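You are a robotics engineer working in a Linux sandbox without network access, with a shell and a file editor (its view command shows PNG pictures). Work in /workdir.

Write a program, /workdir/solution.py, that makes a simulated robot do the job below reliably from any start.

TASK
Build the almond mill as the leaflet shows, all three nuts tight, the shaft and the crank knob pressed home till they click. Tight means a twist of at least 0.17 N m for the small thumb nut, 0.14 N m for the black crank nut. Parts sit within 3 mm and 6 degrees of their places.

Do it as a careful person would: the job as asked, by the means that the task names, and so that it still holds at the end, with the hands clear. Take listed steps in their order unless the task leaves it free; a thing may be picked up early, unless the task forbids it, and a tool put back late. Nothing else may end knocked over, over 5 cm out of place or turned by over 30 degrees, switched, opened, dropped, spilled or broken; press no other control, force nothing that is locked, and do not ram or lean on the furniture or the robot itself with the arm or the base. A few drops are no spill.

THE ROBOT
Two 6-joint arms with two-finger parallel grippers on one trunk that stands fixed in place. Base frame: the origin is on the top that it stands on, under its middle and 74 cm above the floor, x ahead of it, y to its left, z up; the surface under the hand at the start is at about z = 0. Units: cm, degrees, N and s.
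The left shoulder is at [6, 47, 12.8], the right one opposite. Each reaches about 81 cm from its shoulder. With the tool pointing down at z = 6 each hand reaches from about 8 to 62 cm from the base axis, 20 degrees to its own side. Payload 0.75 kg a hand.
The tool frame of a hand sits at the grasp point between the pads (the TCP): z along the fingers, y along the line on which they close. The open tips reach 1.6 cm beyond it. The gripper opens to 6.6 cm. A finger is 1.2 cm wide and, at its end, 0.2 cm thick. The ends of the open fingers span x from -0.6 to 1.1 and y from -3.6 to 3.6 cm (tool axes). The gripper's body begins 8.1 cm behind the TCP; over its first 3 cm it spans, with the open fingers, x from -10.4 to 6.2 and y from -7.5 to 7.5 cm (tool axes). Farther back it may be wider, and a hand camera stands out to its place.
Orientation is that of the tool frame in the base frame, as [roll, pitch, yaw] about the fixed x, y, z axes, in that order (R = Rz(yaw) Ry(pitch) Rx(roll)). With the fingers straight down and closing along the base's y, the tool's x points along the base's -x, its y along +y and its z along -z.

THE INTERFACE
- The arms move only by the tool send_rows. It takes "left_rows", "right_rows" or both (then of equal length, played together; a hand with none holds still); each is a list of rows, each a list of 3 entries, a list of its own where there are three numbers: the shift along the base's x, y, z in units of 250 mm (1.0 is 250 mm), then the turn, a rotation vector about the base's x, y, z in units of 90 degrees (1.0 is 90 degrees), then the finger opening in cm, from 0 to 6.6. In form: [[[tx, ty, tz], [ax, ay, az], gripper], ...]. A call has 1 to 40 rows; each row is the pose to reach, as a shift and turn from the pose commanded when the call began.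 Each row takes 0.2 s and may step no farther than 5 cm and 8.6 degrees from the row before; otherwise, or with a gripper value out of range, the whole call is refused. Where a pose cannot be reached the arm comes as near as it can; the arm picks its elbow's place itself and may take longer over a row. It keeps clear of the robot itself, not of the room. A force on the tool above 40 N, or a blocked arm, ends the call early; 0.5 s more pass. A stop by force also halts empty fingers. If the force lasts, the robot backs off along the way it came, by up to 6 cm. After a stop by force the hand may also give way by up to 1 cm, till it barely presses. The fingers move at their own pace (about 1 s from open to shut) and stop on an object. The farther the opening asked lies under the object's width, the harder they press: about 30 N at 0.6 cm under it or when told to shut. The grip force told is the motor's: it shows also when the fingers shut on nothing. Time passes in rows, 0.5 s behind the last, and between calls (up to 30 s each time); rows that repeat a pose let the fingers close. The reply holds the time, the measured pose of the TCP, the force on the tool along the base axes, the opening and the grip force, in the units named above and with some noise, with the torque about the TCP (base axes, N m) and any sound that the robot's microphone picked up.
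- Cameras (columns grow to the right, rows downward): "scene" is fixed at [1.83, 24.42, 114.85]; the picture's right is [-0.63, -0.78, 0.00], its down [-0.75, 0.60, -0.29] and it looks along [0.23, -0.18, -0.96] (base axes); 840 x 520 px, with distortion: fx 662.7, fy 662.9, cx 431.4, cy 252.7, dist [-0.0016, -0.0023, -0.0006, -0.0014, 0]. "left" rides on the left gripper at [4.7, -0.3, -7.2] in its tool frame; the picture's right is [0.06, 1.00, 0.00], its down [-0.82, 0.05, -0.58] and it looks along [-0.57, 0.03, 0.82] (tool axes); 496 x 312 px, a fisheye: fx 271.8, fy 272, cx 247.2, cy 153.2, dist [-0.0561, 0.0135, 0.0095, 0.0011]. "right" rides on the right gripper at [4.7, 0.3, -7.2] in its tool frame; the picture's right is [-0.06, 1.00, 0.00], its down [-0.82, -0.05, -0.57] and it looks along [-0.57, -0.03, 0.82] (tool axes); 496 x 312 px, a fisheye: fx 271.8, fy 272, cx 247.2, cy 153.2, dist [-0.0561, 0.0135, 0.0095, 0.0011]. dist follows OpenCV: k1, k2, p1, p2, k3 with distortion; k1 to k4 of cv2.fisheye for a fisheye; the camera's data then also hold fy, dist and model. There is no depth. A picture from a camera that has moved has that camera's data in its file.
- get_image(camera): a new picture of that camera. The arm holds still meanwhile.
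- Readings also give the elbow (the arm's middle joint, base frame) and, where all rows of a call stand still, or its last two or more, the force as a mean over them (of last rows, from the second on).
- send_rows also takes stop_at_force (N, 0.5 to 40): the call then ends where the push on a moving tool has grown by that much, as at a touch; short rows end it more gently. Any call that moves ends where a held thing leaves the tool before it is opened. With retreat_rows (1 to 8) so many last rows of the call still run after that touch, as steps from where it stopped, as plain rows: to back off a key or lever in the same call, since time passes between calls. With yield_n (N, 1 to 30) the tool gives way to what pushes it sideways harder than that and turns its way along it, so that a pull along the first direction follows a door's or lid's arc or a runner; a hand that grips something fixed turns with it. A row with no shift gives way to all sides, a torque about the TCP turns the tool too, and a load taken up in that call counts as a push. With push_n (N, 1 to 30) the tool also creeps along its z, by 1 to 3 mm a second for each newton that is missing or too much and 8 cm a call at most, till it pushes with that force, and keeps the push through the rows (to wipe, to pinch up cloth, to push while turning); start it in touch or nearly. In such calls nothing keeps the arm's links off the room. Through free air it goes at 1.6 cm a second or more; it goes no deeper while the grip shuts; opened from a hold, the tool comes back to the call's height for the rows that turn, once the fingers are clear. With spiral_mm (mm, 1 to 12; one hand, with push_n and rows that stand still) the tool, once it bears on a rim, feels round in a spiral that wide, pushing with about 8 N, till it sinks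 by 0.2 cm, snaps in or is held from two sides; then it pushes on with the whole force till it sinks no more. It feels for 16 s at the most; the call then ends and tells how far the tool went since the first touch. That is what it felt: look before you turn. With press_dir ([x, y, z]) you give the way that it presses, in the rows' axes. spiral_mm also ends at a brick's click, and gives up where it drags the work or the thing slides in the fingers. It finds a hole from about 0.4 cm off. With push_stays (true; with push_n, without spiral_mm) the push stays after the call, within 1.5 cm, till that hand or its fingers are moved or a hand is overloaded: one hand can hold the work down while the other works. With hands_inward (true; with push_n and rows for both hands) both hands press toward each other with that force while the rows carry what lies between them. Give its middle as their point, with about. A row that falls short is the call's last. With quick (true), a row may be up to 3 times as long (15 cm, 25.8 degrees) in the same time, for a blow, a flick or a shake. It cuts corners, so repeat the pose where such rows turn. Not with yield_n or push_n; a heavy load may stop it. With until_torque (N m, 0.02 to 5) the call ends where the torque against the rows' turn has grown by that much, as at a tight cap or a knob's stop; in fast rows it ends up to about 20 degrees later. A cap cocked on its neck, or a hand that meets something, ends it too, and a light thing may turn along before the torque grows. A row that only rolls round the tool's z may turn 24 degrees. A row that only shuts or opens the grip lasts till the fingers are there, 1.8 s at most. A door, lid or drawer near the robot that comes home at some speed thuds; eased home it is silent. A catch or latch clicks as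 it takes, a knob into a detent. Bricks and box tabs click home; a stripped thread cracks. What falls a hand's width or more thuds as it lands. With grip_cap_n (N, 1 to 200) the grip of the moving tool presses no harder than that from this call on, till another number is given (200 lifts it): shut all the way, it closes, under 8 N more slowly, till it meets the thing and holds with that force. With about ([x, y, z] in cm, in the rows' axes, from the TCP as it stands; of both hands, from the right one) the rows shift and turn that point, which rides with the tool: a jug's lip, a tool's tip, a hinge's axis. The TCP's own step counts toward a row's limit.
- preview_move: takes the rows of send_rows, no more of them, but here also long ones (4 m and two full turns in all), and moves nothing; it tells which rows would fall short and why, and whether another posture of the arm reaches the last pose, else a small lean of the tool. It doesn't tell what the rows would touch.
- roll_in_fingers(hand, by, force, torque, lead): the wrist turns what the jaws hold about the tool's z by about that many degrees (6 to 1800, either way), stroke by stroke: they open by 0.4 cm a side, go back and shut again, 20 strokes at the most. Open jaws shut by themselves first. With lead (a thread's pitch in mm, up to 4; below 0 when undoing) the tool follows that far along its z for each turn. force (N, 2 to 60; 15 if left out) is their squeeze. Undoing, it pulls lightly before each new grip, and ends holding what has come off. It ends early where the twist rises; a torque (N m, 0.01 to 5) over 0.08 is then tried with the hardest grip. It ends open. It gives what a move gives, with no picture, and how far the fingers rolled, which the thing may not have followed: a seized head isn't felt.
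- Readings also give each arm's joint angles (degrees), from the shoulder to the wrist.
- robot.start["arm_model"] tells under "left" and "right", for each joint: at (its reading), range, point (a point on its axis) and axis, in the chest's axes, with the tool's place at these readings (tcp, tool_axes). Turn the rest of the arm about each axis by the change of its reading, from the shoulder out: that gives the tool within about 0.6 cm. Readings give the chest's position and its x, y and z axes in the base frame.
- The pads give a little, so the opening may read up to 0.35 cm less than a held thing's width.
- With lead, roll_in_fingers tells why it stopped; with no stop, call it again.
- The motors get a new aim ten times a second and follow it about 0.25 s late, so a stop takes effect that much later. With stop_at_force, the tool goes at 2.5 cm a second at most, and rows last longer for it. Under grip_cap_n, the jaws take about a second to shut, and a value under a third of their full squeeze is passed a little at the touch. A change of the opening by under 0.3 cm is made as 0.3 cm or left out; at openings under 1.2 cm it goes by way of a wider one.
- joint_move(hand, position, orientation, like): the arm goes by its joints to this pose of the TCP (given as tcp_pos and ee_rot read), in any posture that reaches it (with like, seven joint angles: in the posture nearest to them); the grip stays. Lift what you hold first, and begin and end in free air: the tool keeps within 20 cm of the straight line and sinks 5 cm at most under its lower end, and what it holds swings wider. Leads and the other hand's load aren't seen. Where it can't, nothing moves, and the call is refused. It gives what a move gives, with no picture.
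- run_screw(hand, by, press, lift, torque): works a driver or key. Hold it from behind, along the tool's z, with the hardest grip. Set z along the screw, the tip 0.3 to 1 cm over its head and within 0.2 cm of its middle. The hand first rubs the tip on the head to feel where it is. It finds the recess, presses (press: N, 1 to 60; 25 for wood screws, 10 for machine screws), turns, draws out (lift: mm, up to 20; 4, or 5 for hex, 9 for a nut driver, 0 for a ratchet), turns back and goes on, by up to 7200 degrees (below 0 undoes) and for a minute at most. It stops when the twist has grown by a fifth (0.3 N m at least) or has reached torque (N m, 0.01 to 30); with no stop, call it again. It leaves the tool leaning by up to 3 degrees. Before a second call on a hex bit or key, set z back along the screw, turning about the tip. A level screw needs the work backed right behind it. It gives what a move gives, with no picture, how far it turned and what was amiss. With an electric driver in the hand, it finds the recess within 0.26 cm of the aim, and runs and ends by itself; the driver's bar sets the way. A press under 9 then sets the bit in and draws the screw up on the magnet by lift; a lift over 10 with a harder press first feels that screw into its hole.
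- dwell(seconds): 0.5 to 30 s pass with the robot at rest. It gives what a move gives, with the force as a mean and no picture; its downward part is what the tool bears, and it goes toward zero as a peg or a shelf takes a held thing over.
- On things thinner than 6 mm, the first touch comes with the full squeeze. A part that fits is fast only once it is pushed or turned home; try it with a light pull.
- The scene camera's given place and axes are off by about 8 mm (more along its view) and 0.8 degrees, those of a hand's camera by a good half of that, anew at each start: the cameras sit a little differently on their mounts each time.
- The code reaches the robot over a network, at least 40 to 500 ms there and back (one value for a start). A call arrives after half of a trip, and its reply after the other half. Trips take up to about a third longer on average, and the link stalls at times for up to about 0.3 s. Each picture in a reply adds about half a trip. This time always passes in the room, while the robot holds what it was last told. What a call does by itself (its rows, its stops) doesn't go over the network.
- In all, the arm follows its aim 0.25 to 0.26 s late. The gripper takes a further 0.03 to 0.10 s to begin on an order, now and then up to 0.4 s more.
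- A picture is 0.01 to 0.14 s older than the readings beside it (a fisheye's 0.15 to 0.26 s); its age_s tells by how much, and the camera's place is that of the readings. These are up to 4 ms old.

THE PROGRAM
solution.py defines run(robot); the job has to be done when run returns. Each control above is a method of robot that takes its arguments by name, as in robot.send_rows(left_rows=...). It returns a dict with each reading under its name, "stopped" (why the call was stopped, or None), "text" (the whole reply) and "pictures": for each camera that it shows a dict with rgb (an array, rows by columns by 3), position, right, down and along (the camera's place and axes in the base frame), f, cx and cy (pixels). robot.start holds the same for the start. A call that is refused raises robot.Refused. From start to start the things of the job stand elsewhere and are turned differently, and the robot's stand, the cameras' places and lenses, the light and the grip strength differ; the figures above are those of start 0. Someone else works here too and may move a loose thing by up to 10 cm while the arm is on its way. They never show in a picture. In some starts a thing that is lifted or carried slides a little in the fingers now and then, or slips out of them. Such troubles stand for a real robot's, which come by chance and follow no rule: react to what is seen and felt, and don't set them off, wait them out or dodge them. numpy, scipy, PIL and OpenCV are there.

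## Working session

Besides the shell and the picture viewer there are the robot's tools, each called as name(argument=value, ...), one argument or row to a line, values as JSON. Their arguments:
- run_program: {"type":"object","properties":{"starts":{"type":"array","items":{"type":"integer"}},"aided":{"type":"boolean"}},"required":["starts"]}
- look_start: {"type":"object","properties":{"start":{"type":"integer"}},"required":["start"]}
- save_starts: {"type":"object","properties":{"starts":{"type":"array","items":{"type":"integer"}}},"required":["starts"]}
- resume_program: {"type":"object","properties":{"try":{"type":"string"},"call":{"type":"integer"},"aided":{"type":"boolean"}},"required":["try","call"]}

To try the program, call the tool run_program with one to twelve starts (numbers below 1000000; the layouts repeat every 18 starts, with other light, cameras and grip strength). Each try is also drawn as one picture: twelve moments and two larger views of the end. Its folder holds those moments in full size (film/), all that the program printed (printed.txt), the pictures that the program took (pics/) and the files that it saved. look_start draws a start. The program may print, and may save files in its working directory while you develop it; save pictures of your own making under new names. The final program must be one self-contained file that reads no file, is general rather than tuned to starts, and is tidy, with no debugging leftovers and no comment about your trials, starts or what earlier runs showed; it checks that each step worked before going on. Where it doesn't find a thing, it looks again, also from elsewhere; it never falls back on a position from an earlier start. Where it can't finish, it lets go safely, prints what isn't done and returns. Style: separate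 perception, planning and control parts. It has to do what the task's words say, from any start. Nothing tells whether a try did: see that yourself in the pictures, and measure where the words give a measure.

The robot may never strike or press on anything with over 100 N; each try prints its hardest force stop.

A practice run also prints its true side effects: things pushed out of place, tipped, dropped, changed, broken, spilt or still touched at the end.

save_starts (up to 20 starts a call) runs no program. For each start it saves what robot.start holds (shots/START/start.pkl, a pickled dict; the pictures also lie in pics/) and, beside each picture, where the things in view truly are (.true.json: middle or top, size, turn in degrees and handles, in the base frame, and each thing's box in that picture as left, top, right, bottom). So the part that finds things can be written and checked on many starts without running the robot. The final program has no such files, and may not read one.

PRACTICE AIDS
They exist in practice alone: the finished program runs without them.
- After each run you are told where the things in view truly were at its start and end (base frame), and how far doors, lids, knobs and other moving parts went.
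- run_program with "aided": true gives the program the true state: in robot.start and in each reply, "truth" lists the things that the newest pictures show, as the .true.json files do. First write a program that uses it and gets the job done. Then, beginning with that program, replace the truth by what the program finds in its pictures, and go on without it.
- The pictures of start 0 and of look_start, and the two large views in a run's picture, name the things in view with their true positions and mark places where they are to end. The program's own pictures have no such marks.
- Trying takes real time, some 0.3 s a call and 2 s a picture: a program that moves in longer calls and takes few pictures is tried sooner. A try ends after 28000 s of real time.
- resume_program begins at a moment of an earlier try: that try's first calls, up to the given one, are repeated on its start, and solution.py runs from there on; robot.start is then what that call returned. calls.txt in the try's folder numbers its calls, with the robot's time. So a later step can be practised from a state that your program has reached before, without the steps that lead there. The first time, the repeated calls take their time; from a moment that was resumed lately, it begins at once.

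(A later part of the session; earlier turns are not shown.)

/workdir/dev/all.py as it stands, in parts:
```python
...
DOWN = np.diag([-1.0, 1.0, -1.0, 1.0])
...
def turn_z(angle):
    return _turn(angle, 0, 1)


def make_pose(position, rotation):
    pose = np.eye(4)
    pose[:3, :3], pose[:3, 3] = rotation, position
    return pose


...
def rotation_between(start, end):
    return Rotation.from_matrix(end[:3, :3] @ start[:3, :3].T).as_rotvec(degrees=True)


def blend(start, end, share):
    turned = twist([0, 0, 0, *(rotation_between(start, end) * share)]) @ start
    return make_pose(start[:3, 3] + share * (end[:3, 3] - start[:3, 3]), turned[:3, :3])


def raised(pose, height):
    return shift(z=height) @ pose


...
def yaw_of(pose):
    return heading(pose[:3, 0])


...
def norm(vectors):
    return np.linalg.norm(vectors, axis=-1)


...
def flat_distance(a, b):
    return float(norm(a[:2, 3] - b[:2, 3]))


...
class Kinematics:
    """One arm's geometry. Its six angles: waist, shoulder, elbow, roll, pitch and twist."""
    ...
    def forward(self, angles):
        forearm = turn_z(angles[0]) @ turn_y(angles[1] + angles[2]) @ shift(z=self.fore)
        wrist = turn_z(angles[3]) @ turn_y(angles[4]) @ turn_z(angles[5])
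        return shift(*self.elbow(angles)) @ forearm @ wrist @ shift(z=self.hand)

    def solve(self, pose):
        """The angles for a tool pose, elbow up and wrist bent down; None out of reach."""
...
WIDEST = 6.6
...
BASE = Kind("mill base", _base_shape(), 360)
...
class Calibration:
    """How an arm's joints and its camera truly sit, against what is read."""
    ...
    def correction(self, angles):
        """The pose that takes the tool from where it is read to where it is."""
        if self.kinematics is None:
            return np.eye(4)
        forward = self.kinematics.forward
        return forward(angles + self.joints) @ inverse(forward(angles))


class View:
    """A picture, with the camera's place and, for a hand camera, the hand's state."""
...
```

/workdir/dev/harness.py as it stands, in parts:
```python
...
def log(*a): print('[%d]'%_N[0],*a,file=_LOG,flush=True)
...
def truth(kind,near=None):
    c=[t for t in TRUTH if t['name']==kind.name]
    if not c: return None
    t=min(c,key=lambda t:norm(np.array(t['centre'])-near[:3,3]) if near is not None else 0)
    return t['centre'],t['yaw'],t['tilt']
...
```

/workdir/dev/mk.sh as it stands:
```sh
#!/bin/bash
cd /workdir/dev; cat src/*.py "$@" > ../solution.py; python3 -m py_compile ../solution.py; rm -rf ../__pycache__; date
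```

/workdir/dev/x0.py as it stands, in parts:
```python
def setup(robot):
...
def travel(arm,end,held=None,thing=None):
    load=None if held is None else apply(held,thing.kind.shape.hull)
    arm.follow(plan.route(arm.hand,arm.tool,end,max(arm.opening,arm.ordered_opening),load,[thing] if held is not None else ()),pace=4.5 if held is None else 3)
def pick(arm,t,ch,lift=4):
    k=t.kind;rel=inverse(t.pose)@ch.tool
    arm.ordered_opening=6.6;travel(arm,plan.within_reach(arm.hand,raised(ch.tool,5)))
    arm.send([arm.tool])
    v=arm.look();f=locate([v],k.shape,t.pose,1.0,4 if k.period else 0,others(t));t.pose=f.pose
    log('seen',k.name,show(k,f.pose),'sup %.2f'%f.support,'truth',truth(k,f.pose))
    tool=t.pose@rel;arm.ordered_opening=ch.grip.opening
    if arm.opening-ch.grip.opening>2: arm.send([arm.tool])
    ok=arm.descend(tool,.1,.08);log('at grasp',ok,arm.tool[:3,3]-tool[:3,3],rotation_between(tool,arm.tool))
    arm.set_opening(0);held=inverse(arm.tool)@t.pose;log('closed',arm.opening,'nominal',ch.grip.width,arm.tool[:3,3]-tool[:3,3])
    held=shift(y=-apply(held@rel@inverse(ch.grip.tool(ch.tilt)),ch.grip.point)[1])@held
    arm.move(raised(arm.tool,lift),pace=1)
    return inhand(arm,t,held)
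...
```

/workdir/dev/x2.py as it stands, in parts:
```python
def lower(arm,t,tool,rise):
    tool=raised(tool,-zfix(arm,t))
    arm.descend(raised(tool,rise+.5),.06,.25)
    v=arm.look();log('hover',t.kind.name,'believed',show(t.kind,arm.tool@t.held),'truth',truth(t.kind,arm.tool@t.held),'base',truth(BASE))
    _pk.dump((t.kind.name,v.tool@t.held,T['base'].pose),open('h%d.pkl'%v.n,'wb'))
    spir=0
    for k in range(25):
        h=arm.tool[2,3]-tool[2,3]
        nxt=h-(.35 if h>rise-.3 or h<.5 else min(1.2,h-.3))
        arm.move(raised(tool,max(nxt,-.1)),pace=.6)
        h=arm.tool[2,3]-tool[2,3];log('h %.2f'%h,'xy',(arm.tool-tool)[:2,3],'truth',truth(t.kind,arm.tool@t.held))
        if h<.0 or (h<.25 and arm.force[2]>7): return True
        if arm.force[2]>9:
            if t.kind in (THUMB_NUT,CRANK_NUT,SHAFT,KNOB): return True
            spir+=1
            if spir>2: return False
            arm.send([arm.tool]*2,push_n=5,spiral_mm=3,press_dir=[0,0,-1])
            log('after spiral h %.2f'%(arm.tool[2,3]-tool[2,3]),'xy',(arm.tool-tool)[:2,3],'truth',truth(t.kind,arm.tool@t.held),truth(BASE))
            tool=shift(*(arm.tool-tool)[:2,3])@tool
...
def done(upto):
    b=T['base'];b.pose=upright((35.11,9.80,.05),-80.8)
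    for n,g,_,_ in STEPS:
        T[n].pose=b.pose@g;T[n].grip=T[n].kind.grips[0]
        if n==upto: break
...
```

View /workdir/v/a.png

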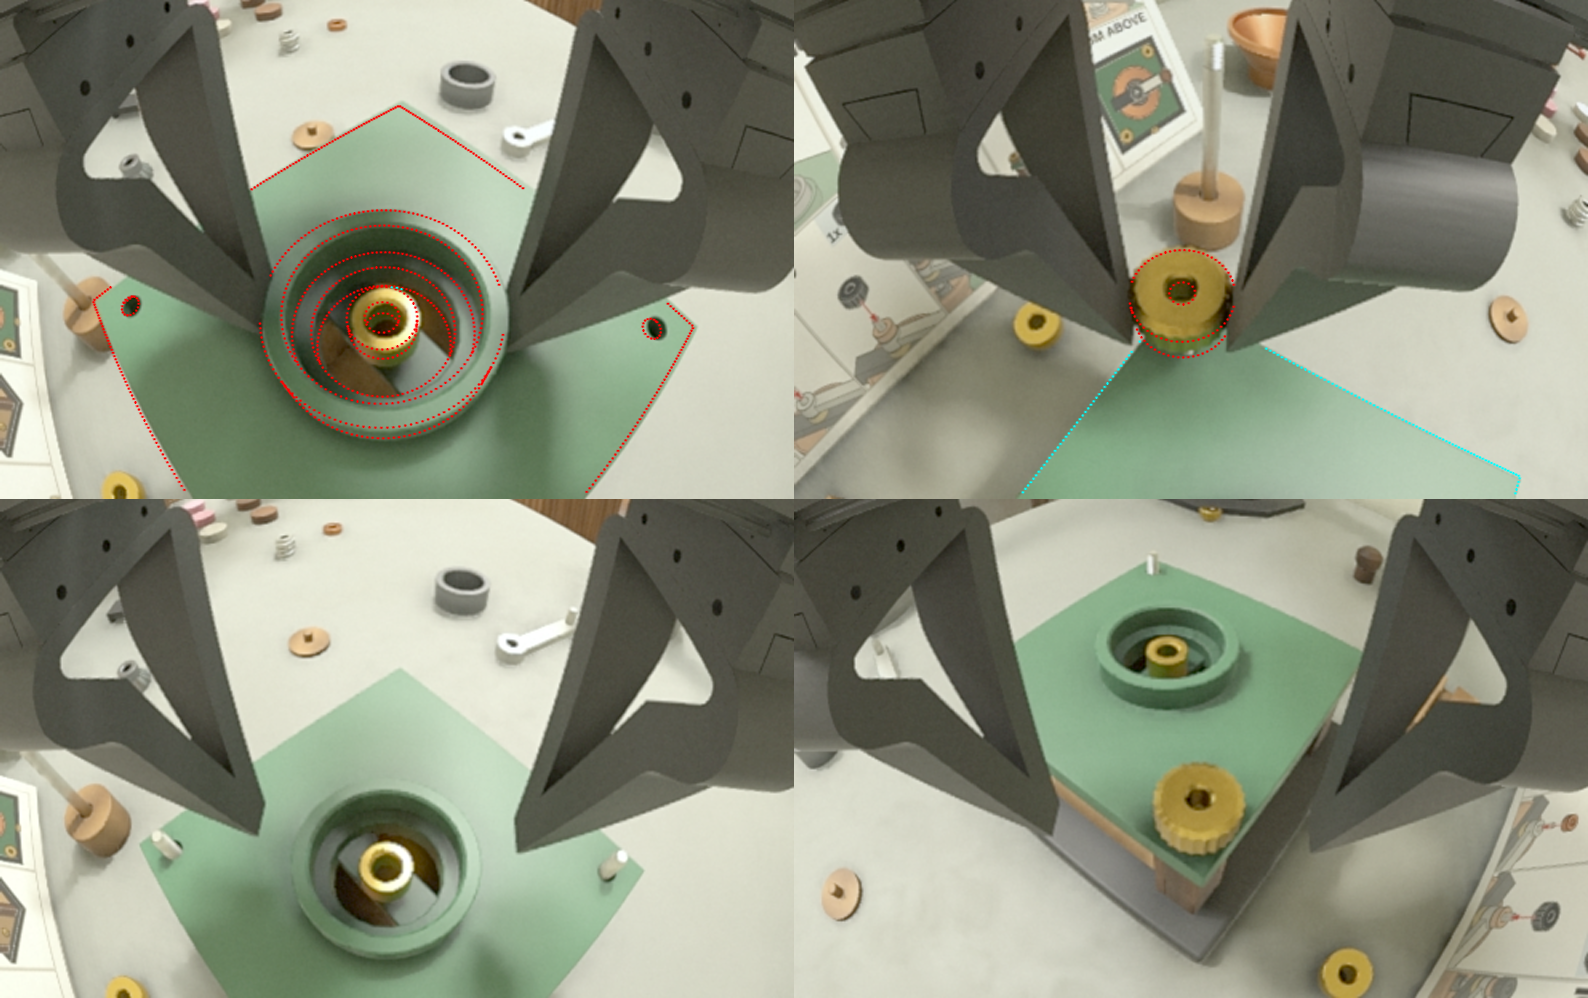

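```bash
cd /workdir/dev; cat > src/40_control.py <<'E'
# ======================================================================================
# CONTROL
# ======================================================================================

# Half the angle through which each joint's aim moves before its friction gives way.
JOINT_PLAY = np.array([0.28, 0.45, 0.3, 0.1, 0.03, 0.2])
# Degrees by which shoulder and elbow give way for each cm that the wrist lies out from them.
JOINT_SAG = 0.0215


class Setback(Exception):
    """A step that did not work out."""


class Link:
    """The robot, with its newest readings."""

    def __init__(self, robot):
        self.robot, self.readings = robot, dict(robot.start)
        self.replies = []

    def call(self, control, **arguments):
        try:
            reply = getattr(self.robot, control)(**arguments)
        except self.robot.Refused as refusal:
            raise Setback(f"the robot refused {control}: {refusal}") from refusal
        self.readings.update(reply)
        self.replies.append(reply["text"])
        return reply


class Arm:
    """Moves one hand to true poses, allowing for its calibration, its sag and its friction."""

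    def __init__(self, link, hand):
        self.link, self.hand = link, hand
        start = link.readings
        self.kinematics = Kinematics(start["arm_model"][hand], np.array(start["chest position"]))
        self.calibration = Calibration(self.kinematics)
        self.ordered_opening = WIDEST
        self.lead = np.zeros(6)

    def _reading(self, name):
        return np.array(self.link.readings[f"{self.hand}_{name}"], float)

    @property
    def opening(self):
        return float(self._reading("gripper_width"))

    @property
    def force(self):
        return self._reading("wrist_force")

    @property
    def torque(self):
        return float(self._reading("ft_torque")[2])

    @property
    def read_angles(self):
        return self.kinematics.angles(self._reading("joint angles"))

    @property
    def read_tool(self):
        return make_pose(self._reading("tcp_pos"),
                         self.kinematics.forward(self.read_angles)[:3, :3])

    @property
    def tool(self):
        return self.calibration.correction(self.read_angles) @ self.read_tool

    @property
    def angles(self):
        return self.angles_for(self.tool)

    def angles_for(self, pose):
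        angles = self.kinematics.solve(pose)
        if angles is None:
            raise Setback(f"a pose lies beyond the {self.hand} arm's reach")
        return angles

    def look(self):
        picture = self.link.call("get_image", camera=self.hand)["pictures"][self.hand]
        return View(picture, self.calibration, self.read_angles, self.read_tool, self.opening)

    def _order(self, angles):
        """The pose to command so that the joints, without friction, rest at these angles."""
        arm = self.kinematics
        fore = arm.fore * np.sin(np.radians(angles[1] + angles[2]))
        upper = arm.upper * np.sin(np.radians(angles[1] + arm.crook))
        sag = JOINT_SAG * np.array([0, upper + fore, fore, 0, 0, 0])
        return arm.forward(angles - sag - self.calibration.joints)

    def play(self, aims, openings=None, **options):
        """Sends a row for each set of joint aims; tells why they were stopped, if they were."""
        before = self.angles
        origin = self._order(before + self.lead)
        if openings is None:
            openings = [self.ordered_opening] * len(aims)
        self.ordered_opening = openings[-1]
        for first in range(0, len(aims), 40):
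            poses = [self._order(aim) for aim in aims[first:first + 40]]
            rows = [[((pose[:3, 3] - origin[:3, 3]) / 25).tolist(),
                     (rotation_between(origin, pose) / 90).tolist(), float(opening)]
                    for pose, opening in zip(poses, openings[first:])]
            reply = self.link.call("send_rows", **{f"{self.hand}_rows": rows}, **options)
            origin = poses[-1]
            if reply["stopped"]:
                self.lead = JOINT_PLAY * (0, 1, 1, 0, 0, 0)
                return reply["stopped"]
        self._note_lead(before, aims)
        return None

    def _note_lead(self, before, aims):
        """Works out by how much each joint's aim now leads it within its play."""
        after = self.angles
        for step in np.diff([before + self.lead, *aims], axis=0):
            self.lead = np.clip(self.lead + step, -JOINT_PLAY, JOINT_PLAY)
        stuck = np.abs(after - before) < 0.25
        self.lead[stuck] = np.clip(aims[-1] - after, -JOINT_PLAY, JOINT_PLAY)[stuck]

    def stay(self, rows=1, **options):
        return self.play([self.angles + self.lead] * rows, **options)

    def past_friction(self, path):
        """Aims with which the joints follow a path of angles even where they turn back."""
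        aims, lead = [], self.lead
        for angles, step in zip(path, np.diff([self.angles, *path], axis=0)):
            lead = lead + np.clip(np.abs(step) / 0.12, 0, 1) * (np.sign(step) * JOINT_PLAY - lead)
            aims.append(angles + lead)
        return aims

    def follow(self, way, pace=3.8, swing=7.5, rest=0, **options):
        """Moves along poses by at most pace cm and swing degrees a row, easing in and out."""
        way = [self.tool, *way]
        rows = [max(norm(b[:3, 3] - a[:3, 3]) / pace, norm(rotation_between(a, b)) / swing, 1e-6)
                for a, b in zip(way, way[1:])]
        marks = np.r_[0, np.cumsum(rows)]
        steps = np.ones(int(np.ceil(marks[-1])))
        if marks[-1] * pace > 3:
            steps = np.r_[0.4, steps, 0.5, 0.2]
        spots = np.interp(np.cumsum(steps) / steps.sum() * marks[-1], marks, np.arange(len(way)))
        legs = np.minimum(spots.astype(int), len(way) - 2)
        path = [self.angles_for(blend(way[leg], way[leg + 1], spot - leg))
                for leg, spot in zip(legs, spots)]
        aims = self.past_friction(path)
        return self.play(aims + aims[-1:] * rest, **options)

    def move(self, target, pace=1.5, rest=1, **options):
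        return self.follow([target], pace, 5, rest, **options)

    def descend(self, target, across=0.08, along=0.1):
        """Comes down on a pose in ever shorter steps, correcting with each, and never rises."""
        for height in (2.0, 0.9, 0.35, 0, 0, 0):
            above = self.tool[2, 3] - target[2, 3]
            if above < along and flat_distance(self.tool, target) < across:
                return True
            if above > height + 0.2 or height == 0:
                if self.move(raised(target, min(height, above))):
                    break
        return False

    def set_opening(self, opening, **options):
        self.ordered_opening = float(np.clip(opening, 0, WIDEST))
        self.stay(2, **options)

E
sed -i 's/arm.send(\[arm.tool\]\*2,/arm.stay(2,/g; s/arm.send(\[arm.tool\])/arm.stay()/g; s/pace=4.5 if held is None else 3/pace=3.8 if held is None else 3/' x0.py x2.py
cat >> x2.py <<'E'
def jiggle(arm,target,rows=24,amp=(1.3,.8,1.2),per=(12,4.8,8)):
    a=arm.angles;b=arm.angles_for(target);lead=arm.past_friction([b])[0]-b
    k=np.arange(1,rows+1)[:,None];Q=a+lead+(b-a)*k/rows
    Q[:,3:]+=np.array(amp)*np.sin(2*np.pi*k/np.array(per))
    return arm.play([*Q,Q[-1]])
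def roll(arm,q,to,step=22,**k):
    a=arm.angles;n=int(np.ceil(abs(to-a[5])/step));q=q.copy();q[5]=to;lead=arm.past_friction([q])[0]-q
    return arm.play([q*(1,1,1,1,1,0)+lead+(0,0,0,0,0,x) for x in np.linspace(a[5],to,n+1)],**k)
E
cat > x3.py <<'E'
def run(robot):
    setup(robot);arm=arms['left'];done('nut');arm.ordered_opening=0;t=T['nut'];log(arm.kinematics.limits)
    arm.lead=JOINT_PLAY*(0,1,1,0,0,0);tool=raised(arm.tool,.05)
    arm.play([arm.angles_for(raised(arm.tool,.9))+arm.lead])
    for k in range(9):
        arm.set_opening(3.4);roll(arm,arm.angles_for(tool),-150);q=arm.angles_for(tool);q[5]=-150;arm.move(arm.kinematics.forward(q))
        log('regrip',(arm.tool-tool)[:3,3],arm.angles)
        arm.set_opening(0,grip_cap_n=12)
        s=roll(arm,arm.angles_for(raised(arm.tool,-.1)),150,until_torque=.15)
        log('stroke',k,s,(arm.tool-tool)[:3,3],arm.angles,arm.torque,truth(t.kind,t.pose),truth(BASE));tool=raised(tool,-.1)
        if s: break
    for cap in (12,18,25,200):
        arm.stay(4,grip_cap_n=cap)
        for j in range(6):
            arm.play([arm.angles+arm.lead+(0,0,0,0,0,x) for x in (1.5,3,3)]);log('cap',cap,arm.angles[5],arm.torque,truth(t.kind,t.pose),truth(BASE))
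E
./mk.sh harness.py x0.py x2.py x3.py
```

```text
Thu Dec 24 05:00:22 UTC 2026
```

resume_program(
  try="014_start0",
  call=194,
  aided=true,
)

```text
start 0: the program ran to its end; ended at 496 s after 74 calls; force stops 0; side effects: mill deck is still touched; mill nut1 is still touched; picture: runs/015_start0/film.png
truly, at the start (base frame, cm): mill base middle [35.1, 9.7, 4.5], turned -81.0 degrees; side panel middle [40.6, 26.5, 2.9], turned -90.0 degrees; side panel middle [44.6, 26.5, 2.9], turned -90.0 degrees; side panel middle [48.6, 26.5, 2.9], turned -90.0 degrees; meal drawer middle [14.6, 11.1, 2.4], turned -176.0 degrees; green deck plate middle [44.7, 48.4, 1.1], turned -112.0 degrees; cone burr middle [42.8, -15.3, 1.1], turned -162.0 degrees; ring burr middle [15.8, -8.7, 1.1], turned -176.0 degrees; feed worm middle [24.7, -25.8, 1.1], turned -54.0 degrees; copper hopper middle [53.8, -20.3, 2.4], turned 97.0 degrees; black bridge middle [39.4, -25.7, 0.7], turned 146.0 degrees; brass bush middle [49.2, 7.3, 0.8], turned 128.0 degrees; mill crank middle [13.9, -1.2, 1.1], turned 178.0 degrees; copper spacer middle [18.5, -27.5, 0.4], turned 46.0 degrees; small thumb nut middle [12.6, 36.4, 0.8], turned -168.0 degrees; small thumb nut middle [22.8, 31.7, 0.8], turned -32.0 degrees
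truly, at the end (base frame, cm): mill base middle [35.2, 10.0, 4.5], turned -79.0 degrees; side panel middle [40.5, 10.9, 4.1], turned -79.0 degrees; side panel middle [36.3, 4.8, 4.1], turned 11.0 degrees; side panel middle [34.4, 15.1, 4.1], turned 11.0 degrees; meal drawer middle [33.7, 9.9, 4.0], turned -79.0 degrees; green deck plate middle [35.2, 9.9, 7.7], turned 101.0 degrees; cone burr middle [42.8, -15.3, 1.1], turned -162.0 degrees; ring burr middle [15.8, -8.7, 1.1], turned -176.0 degrees; feed worm middle [24.7, -25.8, 1.1], turned -54.0 degrees; copper hopper middle [53.8, -20.3, 2.4], turned 97.0 degrees; black bridge middle [39.4, -25.7, 0.7], turned 146.0 degrees; brass bush middle [49.2, 7.3, 0.8], turned 128.0 degrees; mill crank middle [13.9, -1.2, 1.1], turned 178.0 degrees; copper spacer middle [18.5, -27.5, 0.4], turned 46.0 degrees; small thumb nut middle [12.6, 36.4, 0.8], turned -168.0 degrees; mill shaft middle [47.6, -3.5, 6.1], turned -90.0 degrees
```

```bash
cd /workdir; d=$(ls -d runs/* | tail -1); echo $d; grep -v '\. send l [0-9]*  t' $d/log.txt | cut -c1-300; grep -i 'sound\|crack\|click' $d/log.txt
```

```text
runs/015_start0
[0] [[-175.  175.]
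 [-104.   70.]
 [   2.  178.]
 [-175.  175.]
 [-105.  126.]
 [-175.  175.]]
[4] regrip [-0.46 -0.3  -0.25] [ -50.25   42.52   49.6    -0.05   87.74 -150.43]
[5]    . send l 2 {'grip_cap_n': 12} t 352.0 [41.42, 4.75, 9.61] F [-0.2, 5.8, 0.5] Tz -0.14 w 2.37 10.8
[6]    . send l 15 {'until_torque': 0.15} t 356.1 [41.41, 4.85, 9.14] F [1.2, 1.3, 0.4] Tz 0.18 w 2.3 11.7
[6] stroke 0 None [ 0.02 -0.1  -0.7 ] [-49.88  41.81  51.76   0.35  85.09 149.25] 0.18 ([12.6, 36.4, 0.8], -168.0, 0) ([35.1, 9.7, 4.5], -81.0, 0)
[9] regrip [-0.04 -0.01 -0.01] [ -49.72   42.97   48.52   -0.05   88.68 -150.4 ]
[10]    . send l 2 {'grip_cap_n': 12} t 364.2 [41.74, 5.08, 9.73] F [-3.9, 8.0, -0.5] Tz -0.04 w 2.37 10.6
[11]    . send l 15 {'until_torque': 0.15} t 368.0 [41.22, 5.5, 9.12] F [-10.1, 14.7, 0.4] Tz 0.14 w 2.38 10.1
[11] stroke 1 None [-0.18  0.54 -0.61] [-49.42  42.04  51.35  -0.15  87.27 149.31] 0.14 ([12.6, 36.4, 0.8], -168.0, 0) ([35.3, 9.9, 4.5], -79.0, 0)
[14] regrip [-0.13 -0.04 -0.24] [ -49.88   42.37   50.24    0.15   87.05 -150.26]
[15]    . send l 2 {'grip_cap_n': 12} t 376.1 [41.68, 5.37, 9.38] F [11.7, -12.5, 1.3] Tz -0.01 w 2.37 11.0
[16]    . send l 15 {'until_torque': 0.15} t 380.3 [41.64, 5.36, 9.32] F [2.7, -1.8, -0.6] Tz 0.12 w 2.37 11.0
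[16] stroke 2 None [ 0.25  0.41 -0.31] [-49.28  41.99  51.07   0.15  86.5  149.64] 0.12 ([12.6, 36.4, 0.8], -168.0, 0) ([35.3, 9.9, 4.5], -79.0, 0)
[19] regrip [-0.1   0.12 -0.33] [ -49.83   42.4    50.55    0.35   87.01 -150.41]
[20]    . send l 2 {'grip_cap_n': 12} t 388.5 [41.65, 5.45, 9.24] F [0.8, 1.6, -1.2] Tz -0.14 w 2.4 10.7
[21]    . send l 15 {'until_torque': 0.15} t 394.6 [41.61, 5.34, 9.55] F [7.6, -8.1, 1.1] Tz 0.08 w 2.38 10.7
[21] stroke 3 None [0.22 0.39 0.01] [-49.5   42.04  50.55   0.65  87.07 149.12] 0.08 ([12.6, 36.4, 0.8], -168.0, 0) ([35.3, 9.9, 4.5], -79.0, 0)
[24] regrip [-0.05  0.01 -0.09] [ -49.71   42.84   49.48   -0.05   87.75 -149.99]
[25]    . send l 2 {'grip_cap_n': 12} t 402.9 [41.69, 5.22, 9.32] F [10.8, -12.1, 0.8] Tz 0.01 w 2.38 10.9
[26]    . send l 15 {'until_torque': 0.15} t 406.7 [41.67, 5.35, 9.3] F [-2.6, 3.7, 0.9] Tz 0.06 w 2.38 10.4
[26] stroke 4 None [ 0.28  0.4  -0.13] [-49.12  42.08  50.94  -0.25  86.54 149.2 ] 0.06 ([12.6, 36.4, 0.8], -168.0, 0) ([35.3, 9.9, 4.5], -79.0, 0)
[29] regrip [-0.13 -0.    0.  ] [ -49.79   42.5    50.12   -0.05   87.24 -150.56]
[30]    . send l 2 {'grip_cap_n': 12} t 415.4 [41.67, 5.32, 9.17] F [-1.0, 3.8, 0.7] Tz -0.03 w 2.38 10.1
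[31]    . send l 15 {'until_torque': 0.15} t 419.3 [41.67, 5.35, 9.12] F [0.4, -0.3, -0.2] Tz 0.09 w 2.37 10.4
[31] stroke 5 None [ 0.28  0.4  -0.21] [-49.23  42.21  51.05   0.05  86.4  149.8 ] 0.09 ([12.6, 36.4, 0.8], -168.0, 0) ([35.3, 9.9, 4.5], -79.0, 0)
[34] regrip [-0.13 -0.11 -0.12] [ -49.75   42.47   50.58   -0.35   86.5  -150.13]
[35]    . send l 2 {'grip_cap_n': 12} t 427.4 [41.67, 5.31, 9.13] F [3.7, -4.1, 0.6] Tz -0.06 w 2.38 10.4
[36]    . send l 15 {'until_torque': 0.15} t 432.7 [41.64, 5.35, 9.12] F [4.9, -3.7, -0.1] Tz 0.07 w 2.37 10.4
[36] stroke 6 None [ 0.25  0.4  -0.11] [-49.36  41.95  51.53   0.35  85.98 149.26] 0.07 ([12.6, 36.4, 0.8], -168.0, 0) ([35.3, 10.0, 4.5], -79.0, 0)
[39] regrip [-0.1   0.01  0.02] [ -49.76   42.05   51.29   -0.05   86.03 -150.63]
[40]    . send l 2 {'grip_cap_n': 12} t 440.6 [41.63, 5.57, 9.16] F [8.1, -8.4, 2.8] Tz -0.07 w 2.37 11.1
[41]    . send l 15 {'until_torque': 0.15} t 445.2 [41.5, 5.39, 9.16] F [-4.9, 6.4, -0.6] Tz 0.08 w 2.38 11.1
[41] stroke 7 None [0.11 0.44 0.03] [-49.41  41.5   52.28   0.25  85.59 149.62] 0.08 ([12.6, 36.4, 0.8], -168.0, 0) ([35.3, 10.0, 4.5], -79.0, 0)
[44] regrip [-0.12 -0.11  0.09] [ -49.81   42.8    49.96   -0.15   87.1  -150.39]
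[45]    . send l 2 {'grip_cap_n': 12} t 454.0 [41.74, 5.02, 9.15] F [-2.8, 3.1, 0.4] Tz -0.06 w 2.38 9.9
[46]    . send l 15 {'until_torque': 0.15} t 457.9 [42.04, 5.23, 9.16] F [-3.9, 6.2, 0.0] Tz 0.11 w 2.35 11.5
[46] stroke 8 None [0.65 0.28 0.13] [-48.69  41.66  51.99  -0.85  84.51 149.93] 0.11 ([12.6, 36.4, 0.8], -168.0, 0) ([35.3, 10.0, 4.5], -79.0, 0)
[47]    . send l 4 {'grip_cap_n': 12} t 459.4 [42.04, 5.23, 9.16] F [-3.0, 5.5, 0.4] Tz 0.14 w 2.35 11.6
[48] cap 12 152.87544713007216 0.13 ([12.6, 36.4, 0.8], -168.0, 0) ([35.3, 10.0, 4.5], -79.0, 0)
[49] cap 12 155.8565447892894 0.1 ([12.6, 36.4, 0.8], -168.0, 0) ([35.3, 10.0, 4.5], -79.0, 0)
[50] cap 12 158.93447075539467 0.1 ([12.6, 36.4, 0.8], -168.0, 0) ([35.2, 10.0, 4.5], -79.0, 0)
[51] cap 12 161.81954414016772 0.09 ([12.6, 36.4, 0.8], -168.0, 0) ([35.2, 10.0, 4.5], -79.0, 0)
[52] cap 12 165.09141579590863 0.1 ([12.6, 36.4, 0.8], -168.0, 0) ([35.2, 10.0, 4.5], -79.0, 0)
[53] cap 12 167.52497715906856 0.09 ([12.6, 36.4, 0.8], -168.0, 0) ([35.2, 10.0, 4.5], -79.0, 0)
[54]    . send l 4 {'grip_cap_n': 18} t 468.9 [41.97, 5.12, 9.17] F [5.8, -6.7, 1.7] Tz 0.1 w 2.34 17.9
[55] cap 18 170.65193840614376 0.1 ([12.6, 36.4, 0.8], -168.0, 0) ([35.2, 10.0, 4.5], -79.0, 0)
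[56] cap 18 173.83763427562107 0.08 ([12.6, 36.4, 0.8], -168.0, 0) ([35.2, 10.0, 4.5], -79.0, 0)
[57] cap 18 175.57333392803517 0.11 ([12.6, 36.4, 0.8], -168.0, 0) ([35.2, 10.0, 4.5], -79.0, 0)
[58] cap 18 175.53688053884912 0.11 ([12.6, 36.4, 0.8], -168.0, 0) ([35.2, 10.0, 4.5], -79.0, 0)
[59] cap 18 175.59625234046555 0.09 ([12.6, 36.4, 0.8], -168.0, 0) ([35.2, 10.0, 4.5], -79.0, 0)
[60] cap 18 175.61825394832752 -0.01 ([12.6, 36.4, 0.8], -168.0, 0) ([35.2, 10.0, 4.5], -79.0, 0)
[61]    . send l 4 {'grip_cap_n': 25} t 478.3 [41.9, 5.02, 9.17] F [3.4, -0.3, -0.9] Tz 0.07 w 2.32 23.8
[62] cap 25 175.71851781930005 0.07 ([12.6, 36.4, 0.8], -168.0, 0) ([35.2, 10.0, 4.5], -79.0, 0)
[63] cap 25 175.71219074806683 -0.03 ([12.6, 36.4, 0.8], -168.0, 0) ([35.2, 10.0, 4.5], -79.0, 0)
[64] cap 25 175.72983009520962 0.11 ([12.6, 36.4, 0.8], -168.0, 0) ([35.2, 10.0, 4.5], -79.0, 0)
[65] cap 25 175.75247846906126 0.02 ([12.6, 36.4, 0.8], -168.0, 0) ([35.2, 10.0, 4.5], -79.0, 0)
[66] cap 25 175.77898744969653 0.11 ([12.6, 36.4, 0.8], -168.0, 0) ([35.2, 10.0, 4.5], -79.0, 0)
[67] cap 25 175.72619074298282 0.01 ([12.6, 36.4, 0.8], -168.0, 0) ([35.2, 10.0, 4.5], -79.0, 0)
[68]    . send l 4 {'grip_cap_n': 200} t 487.8 [41.84, 4.96, 9.27] F [16.7, -8.4, 2.2] Tz 0.06 w 2.35 24.9
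[69] cap 200 175.71111147400637 0.12 ([12.6, 36.4, 0.8], -168.0, 0) ([35.2, 10.0, 4.5], -79.0, 0)
[70] cap 200 175.6965413780987 0.05 ([12.6, 36.4, 0.8], -168.0, 0) ([35.2, 10.0, 4.5], -79.0, 0)
[71] cap 200 175.76828062016145 0.1 ([12.6, 36.4, 0.8], -168.0, 0) ([35.2, 10.0, 4.5], -79.0, 0)
[72] cap 200 175.72292251285378 0.08 ([12.6, 36.4, 0.8], -168.0, 0) ([35.2, 10.0, 4.5], -79.0, 0)
[73] cap 200 175.57306100664744 0.02 ([12.6, 36.4, 0.8], -168.0, 0) ([35.2, 10.0, 4.5], -79.0, 0)
[74] cap 200 175.54128589664555 0.09 ([12.6, 36.4, 0.8], -168.0, 0) ([35.2, 10.0, 4.5], -79.0, 0)
```

```bash
cd /workdir; head -28 runs/015_start0/log.txt | tail -22 | cut -c1-200; python3 - <<'E'
import cv2,glob
im=cv2.imread('/workdir/runs/015_start0/film.png')[600:]
f=sorted(glob.glob('/workdir/runs/015_start0/film/*'));print(f)
cv2.imwrite('/workdir/v/a.png',im)
E
```

```text
[1]    . send l 1  t 344.8 [41.39, 4.95, 9.78] F [-8.4, 9.8, 1.6] Tz 0.09 w 2.32 29.9
[2]    . send l 2  t 346.6 [41.38, 4.95, 9.79] F [-3.3, 5.0, -0.5] Tz -0.02 w 3.42 0.0
[3]    . send l 8  t 348.9 [41.84, 5.57, 9.16] F [9.6, -9.4, 3.2] Tz -0.09 w 3.42 0.0
[4]    . send l 2  t 350.0 [40.93, 4.65, 9.58] F [-9.5, 12.6, -2.1] Tz -0.08 w 3.42 0.0
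[4] regrip [-0.46 -0.3  -0.25] [ -50.25   42.52   49.6    -0.05   87.74 -150.43]
[5]    . send l 2 {'grip_cap_n': 12} t 352.0 [41.42, 4.75, 9.61] F [-0.2, 5.8, 0.5] Tz -0.14 w 2.37 10.8
[6]    . send l 15 {'until_torque': 0.15} t 356.1 [41.41, 4.85, 9.14] F [1.2, 1.3, 0.4] Tz 0.18 w 2.3 11.7
[6] stroke 0 None [ 0.02 -0.1  -0.7 ] [-49.88  41.81  51.76   0.35  85.09 149.25] 0.18 ([12.6, 36.4, 0.8], -168.0, 0) ([35.1, 9.7, 4.5], -81.0, 0)
[7]    . send l 2  t 357.4 [41.19, 4.4, 9.16] F [4.0, -3.1, -2.0] Tz -0.11 w 3.34 0.0
[8]    . send l 15  t 361.2 [41.35, 5.26, 10.15] F [-9.2, 11.4, -3.2] Tz -0.06 w 3.39 0.1
[9]    . send l 2  t 362.3 [41.35, 4.94, 9.72] F [-5.3, 6.7, -1.2] Tz -0.08 w 3.39 0.0
[9] regrip [-0.04 -0.01 -0.01] [ -49.72   42.97   48.52   -0.05   88.68 -150.4 ]
[10]    . send l 2 {'grip_cap_n': 12} t 364.2 [41.74, 5.08, 9.73] F [-3.9, 8.0, -0.5] Tz -0.04 w 2.37 10.6
[11]    . send l 15 {'until_torque': 0.15} t 368.0 [41.22, 5.5, 9.12] F [-10.1, 14.7, 0.4] Tz 0.14 w 2.38 10.1
[11] stroke 1 None [-0.18  0.54 -0.61] [-49.42  42.04  51.35  -0.15  87.27 149.31] 0.14 ([12.6, 36.4, 0.8], -168.0, 0) ([35.3, 9.9, 4.5], -79.0, 0)
[12]    . send l 2  t 369.3 [41.24, 5.17, 9.21] F [-6.0, 7.0, 0.4] Tz 0.04 w 3.38 0.0
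[13]    . send l 15  t 373.0 [41.21, 4.28, 9.59] F [5.6, -6.4, 3.5] Tz -0.04 w 3.38 0.2
[14]    . send l 2  t 374.2 [41.26, 4.91, 9.39] F [11.3, -14.4, 1.0] Tz -0.17 w 3.39 1.0
[14] regrip [-0.13 -0.04 -0.24] [ -49.88   42.37   50.24    0.15   87.05 -150.26]
[15]    . send l 2 {'grip_cap_n': 12} t 376.1 [41.68, 5.37, 9.38] F [11.7, -12.5, 1.3] Tz -0.01 w 2.37 11.0
[16]    . send l 15 {'until_torque': 0.15} t 380.3 [41.64, 5.36, 9.32] F [2.7, -1.8, -0.6] Tz 0.12 w 2.37 11.0
[16] stroke 2 None [ 0.25  0.41 -0.31] [-49.28  41.99  51.07   0.15  86.5  149.64] 0.12 ([12.6, 36.4, 0.8], -168.0, 0) ([35.3, 9.9, 4.5], -79.0, 0)
['/workdir/runs/015_start0/film/00_217s.png', '/workdir/runs/015_start0/film/01_231s.png', '/workdir/runs/015_start0/film/02_261s.png', '/workdir/runs/015_start0/film/03_275s.png', '/workdir/runs/015_start0/film/04_292s.png', '/workdir/runs/015_start0/film/05_330s.png', '/workdir/runs/015_start0/film/06_349s.png', '/workdir/runs/015_start0/film/07_388s.png', '/workdir/runs/015_start0/film/08_413s.png', '/workdir/runs/015_start0/film/09_438s.png', '/workdir/runs/015_start0/film/10_488s.png', '/workdir/runs/015_start0/film/11_496s.png']
```

View /workdir/v/a.png

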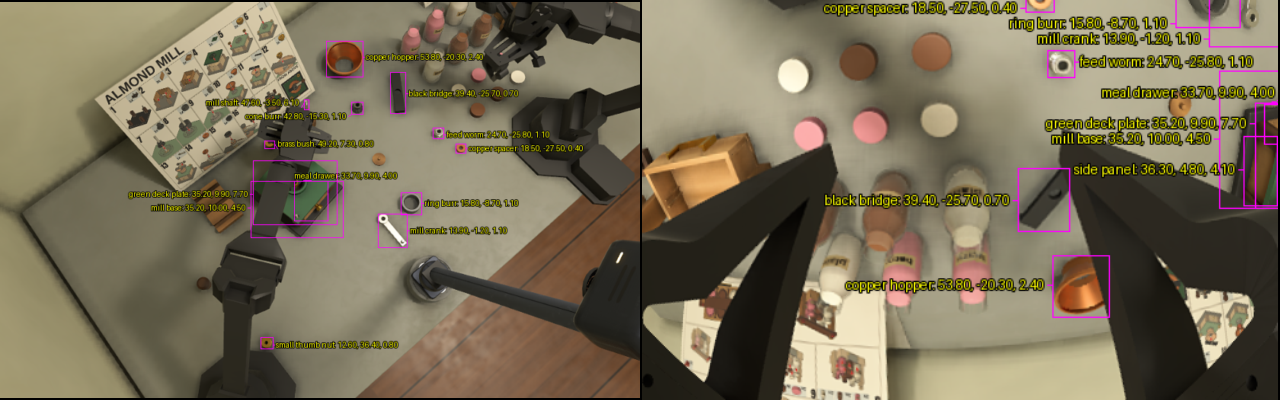

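```bash
cd /workdir/dev; python3 - <<'E'
s=open('src/40_control.py').read()
s=s.replace('''        self.lead = np.zeros(6)

    def _reading''','''        self.lead, self.bias = np.zeros(6), np.zeros(6)
        self.order, self.anchored = self._order_for(self.angles), False

    def _reading''')
a=s.index("    def _order(self");b=s.index("    def past_friction")
s=s[:a]+'''    def _order_for(self, aim):
        """The angles to command so that joints without friction would rest at the aim."""
        arm = self.kinematics
        fore = arm.fore * np.sin(np.radians(aim[1] + aim[2]))
        upper = arm.upper * np.sin(np.radians(aim[1] + arm.crook))
        sag = JOINT_SAG * np.array([0, upper + fore, fore, 0, 0, 0])
        return aim + self.bias - sag - self.calibration.joints

    @property
    def aim(self):
        angles = self.angles
        return angles + self.order - self._order_for(angles)

    def anchor(self):
        """Commands the present pose outright, so that rows start from a known one."""
        pose = self.kinematics.forward(self.order)
        self.link.call("joint_move", hand=self.hand, position=pose[:3, 3].tolist(),
                       orientation=Rotation.from_matrix(pose[:3, :3]).as_euler("xyz", True).tolist(),
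                       like=self._reading("joint angles").tolist())
        self.anchored = True

    def play(self, aims, openings=None, touching=False, **options):
        """Sends a row for each set of joint aims; tells why they were stopped, if they were.

        Unless the tool is touching something, what it falls short by is made up for next time.
        """
        forward = self.kinematics.forward
        before, steps = self.angles, np.diff([self.aim, *aims], axis=0)
        if openings is None:
            openings = [self.ordered_opening] * len(aims)
        self.ordered_opening = openings[-1]
        for first in range(0, len(aims), 40):
            origin = forward(self.order)
            orders = [self._order_for(aim) for aim in aims[first:first + 40]]
            rows = [[((pose[:3, 3] - origin[:3, 3]) / 25).tolist(),
                     (rotation_between(origin, pose) / 90).tolist(), float(opening)]
                    for pose, opening in zip(map(forward, orders), openings[first:])]
            reply = self.link.call("send_rows", **{f"{self.hand}_rows": rows}, **options)
            self.order = orders[-1]
            if reply["stopped"] or "push_n" in options:
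                self.lead = np.zeros(6)
                self.order, self.anchored = self._order_for(self.angles), False
                return reply["stopped"]
        for step in steps:
            self.lead = np.clip(self.lead + step, -JOINT_PLAY, JOINT_PLAY)
        lag = aims[-1] - self.angles
        stuck = np.abs(self.angles - before) < 0.25
        self.lead[stuck] = np.clip(lag, -JOINT_PLAY, JOINT_PLAY)[stuck]
        if not touching:
            self.bias = np.clip(self.bias + lag - self.lead, -3, 3)
        return None

    def stay(self, rows=1, **options):
        return self.play([self.aim] * rows, **options)

'''+s[b:]
s=s.replace("        self.stay(2, **options)","        self.stay(2, touching=True, **options)")
open('src/40_control.py','w').write(s)
E
cat >> x2.py <<'E'
def roll(arm,to,step=22,**k):
    a=arm.aim;n=int(np.ceil(abs(to-a[5])/step))
    return arm.play([np.r_[a[:5],x] for x in np.linspace(a[5],to,n+1)[1:]],**k)
E
cat > x3.py <<'E'
def run(robot):
    setup(robot);arm=arms['left'];done('nut');arm.ordered_opening=0;t=T['nut']
    arm.order=arm._order_for(arm.angles_for(raised(arm.tool,-1.3)));tool=raised(arm.tool,.05)
    arm.set_opening(3.6);arm.move(raised(arm.tool,4),touching=True);arm.anchor();arm.move(raised(tool,3));arm.look()
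    for x in (60,120,160,-160,-100,-40,20,160,0,-160):
        roll(arm,x,touching=True);log('free roll',x,arm.aim-arm.angles,(arm.tool-tool)[:3,3])
    q=arm.angles_for(tool);q[5]=-160;tool=arm.kinematics.forward(q);arm.descend(tool)
    for k in range(8):
        log('regrip',(arm.tool-tool)[:3,3],arm.aim-arm.angles)
        arm.set_opening(0,grip_cap_n=12)
        if k==0: arm.move(raised(tool,-.35),touching=True)
        for x in (0,160):
            roll(arm,x,touching=True);log('stroke',k,(arm.tool-tool)[:3,3],arm.aim-arm.angles,arm.torque,truth(t.kind,t.pose),truth(BASE))
        arm.set_opening(3.6);roll(arm,-160,touching=True)
    arm.look();log(set(l.split(':')[0] for r in link.replies for l in r.split('\n')))
E
./mk.sh harness.py x0.py x2.py x3.py
```

```text
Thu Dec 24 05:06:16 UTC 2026
```

resume_program(
  try="014_start0",
  call=194,
  aided=true,
)

```text
start 0: the program ran to its end; ended at 475 s after 63 calls; force stops 0; side effects: none; picture: runs/016_start0/film.png
truly, at the start (base frame, cm): mill base middle [35.1, 9.7, 4.5], turned -81.0 degrees; side panel middle [40.6, 26.5, 2.9], turned -90.0 degrees; side panel middle [44.6, 26.5, 2.9], turned -90.0 degrees; side panel middle [48.6, 26.5, 2.9], turned -90.0 degrees; meal drawer middle [14.6, 11.1, 2.4], turned -176.0 degrees; green deck plate middle [44.7, 48.4, 1.1], turned -112.0 degrees; cone burr middle [42.8, -15.3, 1.1], turned -162.0 degrees; ring burr middle [15.8, -8.7, 1.1], turned -176.0 degrees; feed worm middle [24.7, -25.8, 1.1], turned -54.0 degrees; copper hopper middle [53.8, -20.3, 2.4], turned 97.0 degrees; black bridge middle [39.4, -25.7, 0.7], turned 146.0 degrees; brass bush middle [49.2, 7.3, 0.8], turned 128.0 degrees; mill crank middle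 [13.9, -1.2, 1.1], turned 178.0 degrees; copper spacer middle [18.5, -27.5, 0.4], turned 46.0 degrees; small thumb nut middle [12.6, 36.4, 0.8], turned -168.0 degrees; small thumb nut middle [22.8, 31.7, 0.8], turned -32.0 degrees
truly, at the end (base frame, cm): mill base middle [35.1, 9.9, 4.5], turned -81.0 degrees; side panel middle [35.9, 4.8, 4.1], turned 9.0 degrees; meal drawer middle [33.6, 9.9, 4.0], turned -81.0 degrees; green deck plate middle [35.1, 9.9, 7.7], turned 98.0 degrees; cone burr middle [42.8, -15.3, 1.1], turned -162.0 degrees; ring burr middle [15.8, -8.7, 1.1], turned -176.0 degrees; feed worm middle [24.7, -25.8, 1.1], turned -54.0 degrees; copper hopper middle [53.8, -20.3, 2.4], turned 97.0 degrees; black bridge middle [39.4, -25.7, 0.7], turned 146.0 degrees; brass bush middle [49.2, 7.3, 0.8], turned 128.0 degrees; mill crank middle [13.9, -1.2, 1.1], turned 178.0 degrees; copper spacer middle [18.5, -27.5, 0.4], turned 46.0 degrees; small thumb nut middle [12.6, 36.4, 0.8], turned -168.0 degrees; small thumb nut middle [41.3, 5.3, 8.3], turned -63.0 degrees; mill shaft middle [47.6, -3.5, 6.1], turned -90.0 degrees; crank knob middle [31.4, 39.3, 1.8], turned 166.0 degrees
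```

```bash
cd /workdir; d=$(ls -d runs/* | tail -1); echo $d; grep -v '\. send l [0-9]*  t' $d/log.txt | grep -v grip_cap | cut -c1-400; grep -i 'sound\|crack\|click' $d/log.txt
```

```text
runs/016_start0
[3]    . join l 0 {'position': [41.51856029622179, 4.793013468373607, 14.997906319558936], 'orientation': [178.5842591722769, 2.2244155759182176, 129.01777995895458], 'like': [50.5, 44.3, 0.0, 39.5, -1.5, 97.0, -0.9]} t 349.1 [41.49, 4.87, 12.93] F [11.5, -12.7, 2.0] Tz -0.05 w 3.62 0.0
[6] free roll 60 [ 0.07 -0.3   0.06 -0.3   0.17  0.53] [-0.03 -0.01  2.49]
[7] free roll 120 [ 0.07 -0.14 -0.06 -0.3   0.03  0.32] [-0.08  0.06  2.58]
[8] free roll 160 [ 0.06 -0.1   0.18 -0.3  -0.25  0.31] [-0.09  0.08  2.74]
[9] free roll -160 [ 0.05 -0.02  0.01 -0.3   0.04 -0.3 ] [-0.05  0.05  2.73]
[10] free roll -100 [ 0.07  0.08 -0.13 -0.2   0.18  0.92] [-0.09  0.01  2.75]
[11] free roll -40 [ 0.05  0.02  0.16 -0.2  -0.14  0.5 ] [-0.09  0.04  2.84]
[12] free roll 20 [ 0.04  0.09  0.05 -0.2  -0.01  0.59] [-0.07  0.04  2.86]
[13] free roll 160 [ 0.02  0.16 -0.34 -0.3   0.51  0.67] [0.01 0.03 2.72]
[14] free roll 0 [ 0.02  0.14 -0.06 -0.2   0.05 -0.52] [-0.07  0.06  2.85]
[15] free roll -160 [ 0.02  0.21 -0.11 -0.2   0.13 -0.52] [-0.06  0.05  2.89]
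[21] regrip [-0.02 -0.02 -0.01] [-0.18  0.45 -0.3   0.07  0.03 -0.07]
[24] stroke 0 [-0.04 -0.01 -0.29] [ 0.1  -0.01  0.5   0.01 -0.29  0.5 ] 0.05 ([41.4, 5.1, 8.9], 174.0, 0) ([35.1, 9.7, 4.5], -81.0, 0)
[25] stroke 0 [ 0.08 -0.08 -0.34] [ 0.05 -0.1   0.56  0.01  0.04  0.45] 0.07 ([41.4, 5.1, 8.9], 15.0, 0) ([35.1, 9.7, 4.5], -81.0, 0)
[27] regrip [ 0.    0.07 -0.52] [ 0.05 -0.14  0.3  -0.09 -0.15 -0.55]
[29] stroke 1 [ 0.01 -0.05 -0.55] [ 0.05 -0.23  0.41  0.11  0.03  0.35] 0.07 ([41.4, 5.1, 8.8], -141.0, 0) ([35.1, 9.7, 4.5], -81.0, 0)
[30] stroke 1 [ 0.19 -0.16 -0.48] [ 0.01 -0.3   0.67  0.01  0.34  0.21] 0.12 ([41.4, 5.1, 8.8], 77.0, 0) ([35.1, 9.7, 4.5], -81.0, 0)
[32] regrip [-0.01  0.12 -0.54] [-0.01 -0.32  0.61  0.01 -0.57 -0.91]
[34] stroke 2 [ 0.08 -0.12 -0.55] [ 0.01 -0.31  0.58  0.21  0.15  0.3 ] 0.12 ([41.4, 5.1, 8.7], -78.0, 0) ([35.1, 9.7, 4.5], -81.0, 0)
[35] stroke 2 [ 0.14 -0.12 -0.56] [-0.01 -0.32  0.58  0.11  0.26  0.59] 0.12 ([41.4, 5.1, 8.7], 136.0, 0) ([35.1, 9.7, 4.5], -81.0, 0)
[37] regrip [ 0.02  0.05 -0.64] [ 0.01 -0.22  0.27  0.01 -0.01 -0.69]
[39] stroke 3 [-0.02 -0.   -0.63] [ 0.01 -0.36  0.55  0.21 -0.25  0.21] 0.11 ([41.4, 5.1, 8.7], -7.0, 0) ([35.1, 9.7, 4.5], -81.0, 0)
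[40] stroke 3 [ 0.07 -0.1  -0.62] [ 0.07 -0.45  0.73  0.01 -0.04  0.47] 0.07 ([41.4, 5.1, 8.6], -165.0, 0) ([35.1, 9.7, 4.5], -81.0, 0)
[42] regrip [ 0.04 -0.   -0.69] [ 0.03 -0.48  0.66  0.01 -0.24 -1.07]
[44] stroke 4 [ 0.01 -0.03 -0.7 ] [ 0.07 -0.48  0.66  0.01 -0.23  0.37] 0.1 ([41.4, 5.1, 8.6], 40.0, 0) ([35.1, 9.7, 4.5], -81.0, 0)
[45] stroke 4 [ 0.15 -0.15 -0.67] [ 0.04 -0.5   0.75  0.01  0.2   0.44] 0.11 ([41.4, 5.1, 8.5], -104.0, 0) ([35.1, 9.7, 4.5], -81.0, 0)
[47] regrip [ 0.02  0.02 -0.59] [ 0.03 -0.47  0.86  0.01 -0.53 -0.87]
[49] stroke 5 [ 0.05 -0.09 -0.61] [ 0.04 -0.57  1.02  0.11 -0.39  0.14] 0.1 ([41.4, 5.1, 8.5], 97.0, 0) ([35.1, 9.7, 4.5], -81.0, 0)
[50] stroke 5 [ 0.04 -0.07 -0.63] [ 0.07 -0.4   0.67  0.01 -0.11  0.37] 0.05 ([41.4, 5.1, 8.4], -61.0, 0) ([35.1, 9.7, 4.5], -81.0, 0)
[52] regrip [-0.07  0.1  -0.61] [ 0.05 -0.31  0.56  0.01 -0.57 -0.75]
[54] stroke 6 [ 0.08 -0.15 -0.59] [ 0.02 -0.33  0.65  0.21  0.16  0.32] 0.11 ([41.4, 5.1, 8.4], 144.0, 0) ([35.1, 9.7, 4.5], -81.0, 0)
[55] stroke 6 [-0.07 -0.02 -0.62] [ 0.17 -0.26  0.47 -0.09 -0.22  0.37] 0.09 ([41.4, 5.1, 8.4], -15.0, 0) ([35.1, 9.7, 4.5], -81.0, 0)
[57] regrip [-0.08  0.03 -0.66] [ 0.11 -0.34  0.54  0.01 -0.42 -0.89]
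[59] stroke 7 [ 0.27 -0.23 -0.5 ] [-0.   -0.33  0.83  0.01  0.49  0.3 ] 0.16 ([41.2, 5.5, 8.3], -61.0, 0) ([34.9, 10.0, 4.5], -81.0, 0)
[60] stroke 7 [-0.47  0.36 -0.63] [ 0.27 -0.16  0.26 -0.19 -1.61  0.27] 0.04 ([41.3, 5.3, 8.3], -63.0, 0) ([35.1, 9.9, 4.5], -81.0, 0)
[63] {'chest axes', 'left_wrist_force', 'right_wrist_force', 'right_grip_force', 'left_mean force', "left joints allow a turn about the tool's z of", 'time_s', 'left_gripper_width', 'right_tcp_pos', 'left_joint angles', 'left_ee_rot', 'chest position', 'taken', 'left_ft_torque', 'left_tcp_pos', 'right_ft_torque', 'right_mean force', 'right_joint angles', 'right_elbow', 'left_elbow', 'right_ee_rot'
```

```bash
cd /workdir/dev; cat > x3.py <<'E'
def run(robot):
    setup(robot);arm=arms['left'];done('nut');arm.ordered_opening=3.6;t=T['nut']
    arm.order=arm._order_for(arm.angles+[0.11,-0.34,0.54,0.01,-0.42,-0.89]);tool=make_pose(t.pose[:3,3]+(0,0,2.0),(turn_z(yaw_of(arm.tool)+180)@DOWN)[:3,:3])
    arm.move(raised(arm.tool,3),touching=True);arm.anchor();arm.look();arm.descend(tool)
    arm.set_opening(0,grip_cap_n=200)
    for k in range(45):
        a=arm.aim;arm.play([a+(0,0,0,0,0,x) for x in (1.5,3)],touching=True);log('turn',k,(arm.tool-tool)[:3,3],arm.aim-arm.angles,arm.torque,arm.opening,truth(t.kind,t.pose),truth(BASE))
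    arm.set_opening(3.6);log(truth(t.kind,t.pose))
E
./mk.sh harness.py x0.py x2.py x3.py
```

```text
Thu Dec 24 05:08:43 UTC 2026
```

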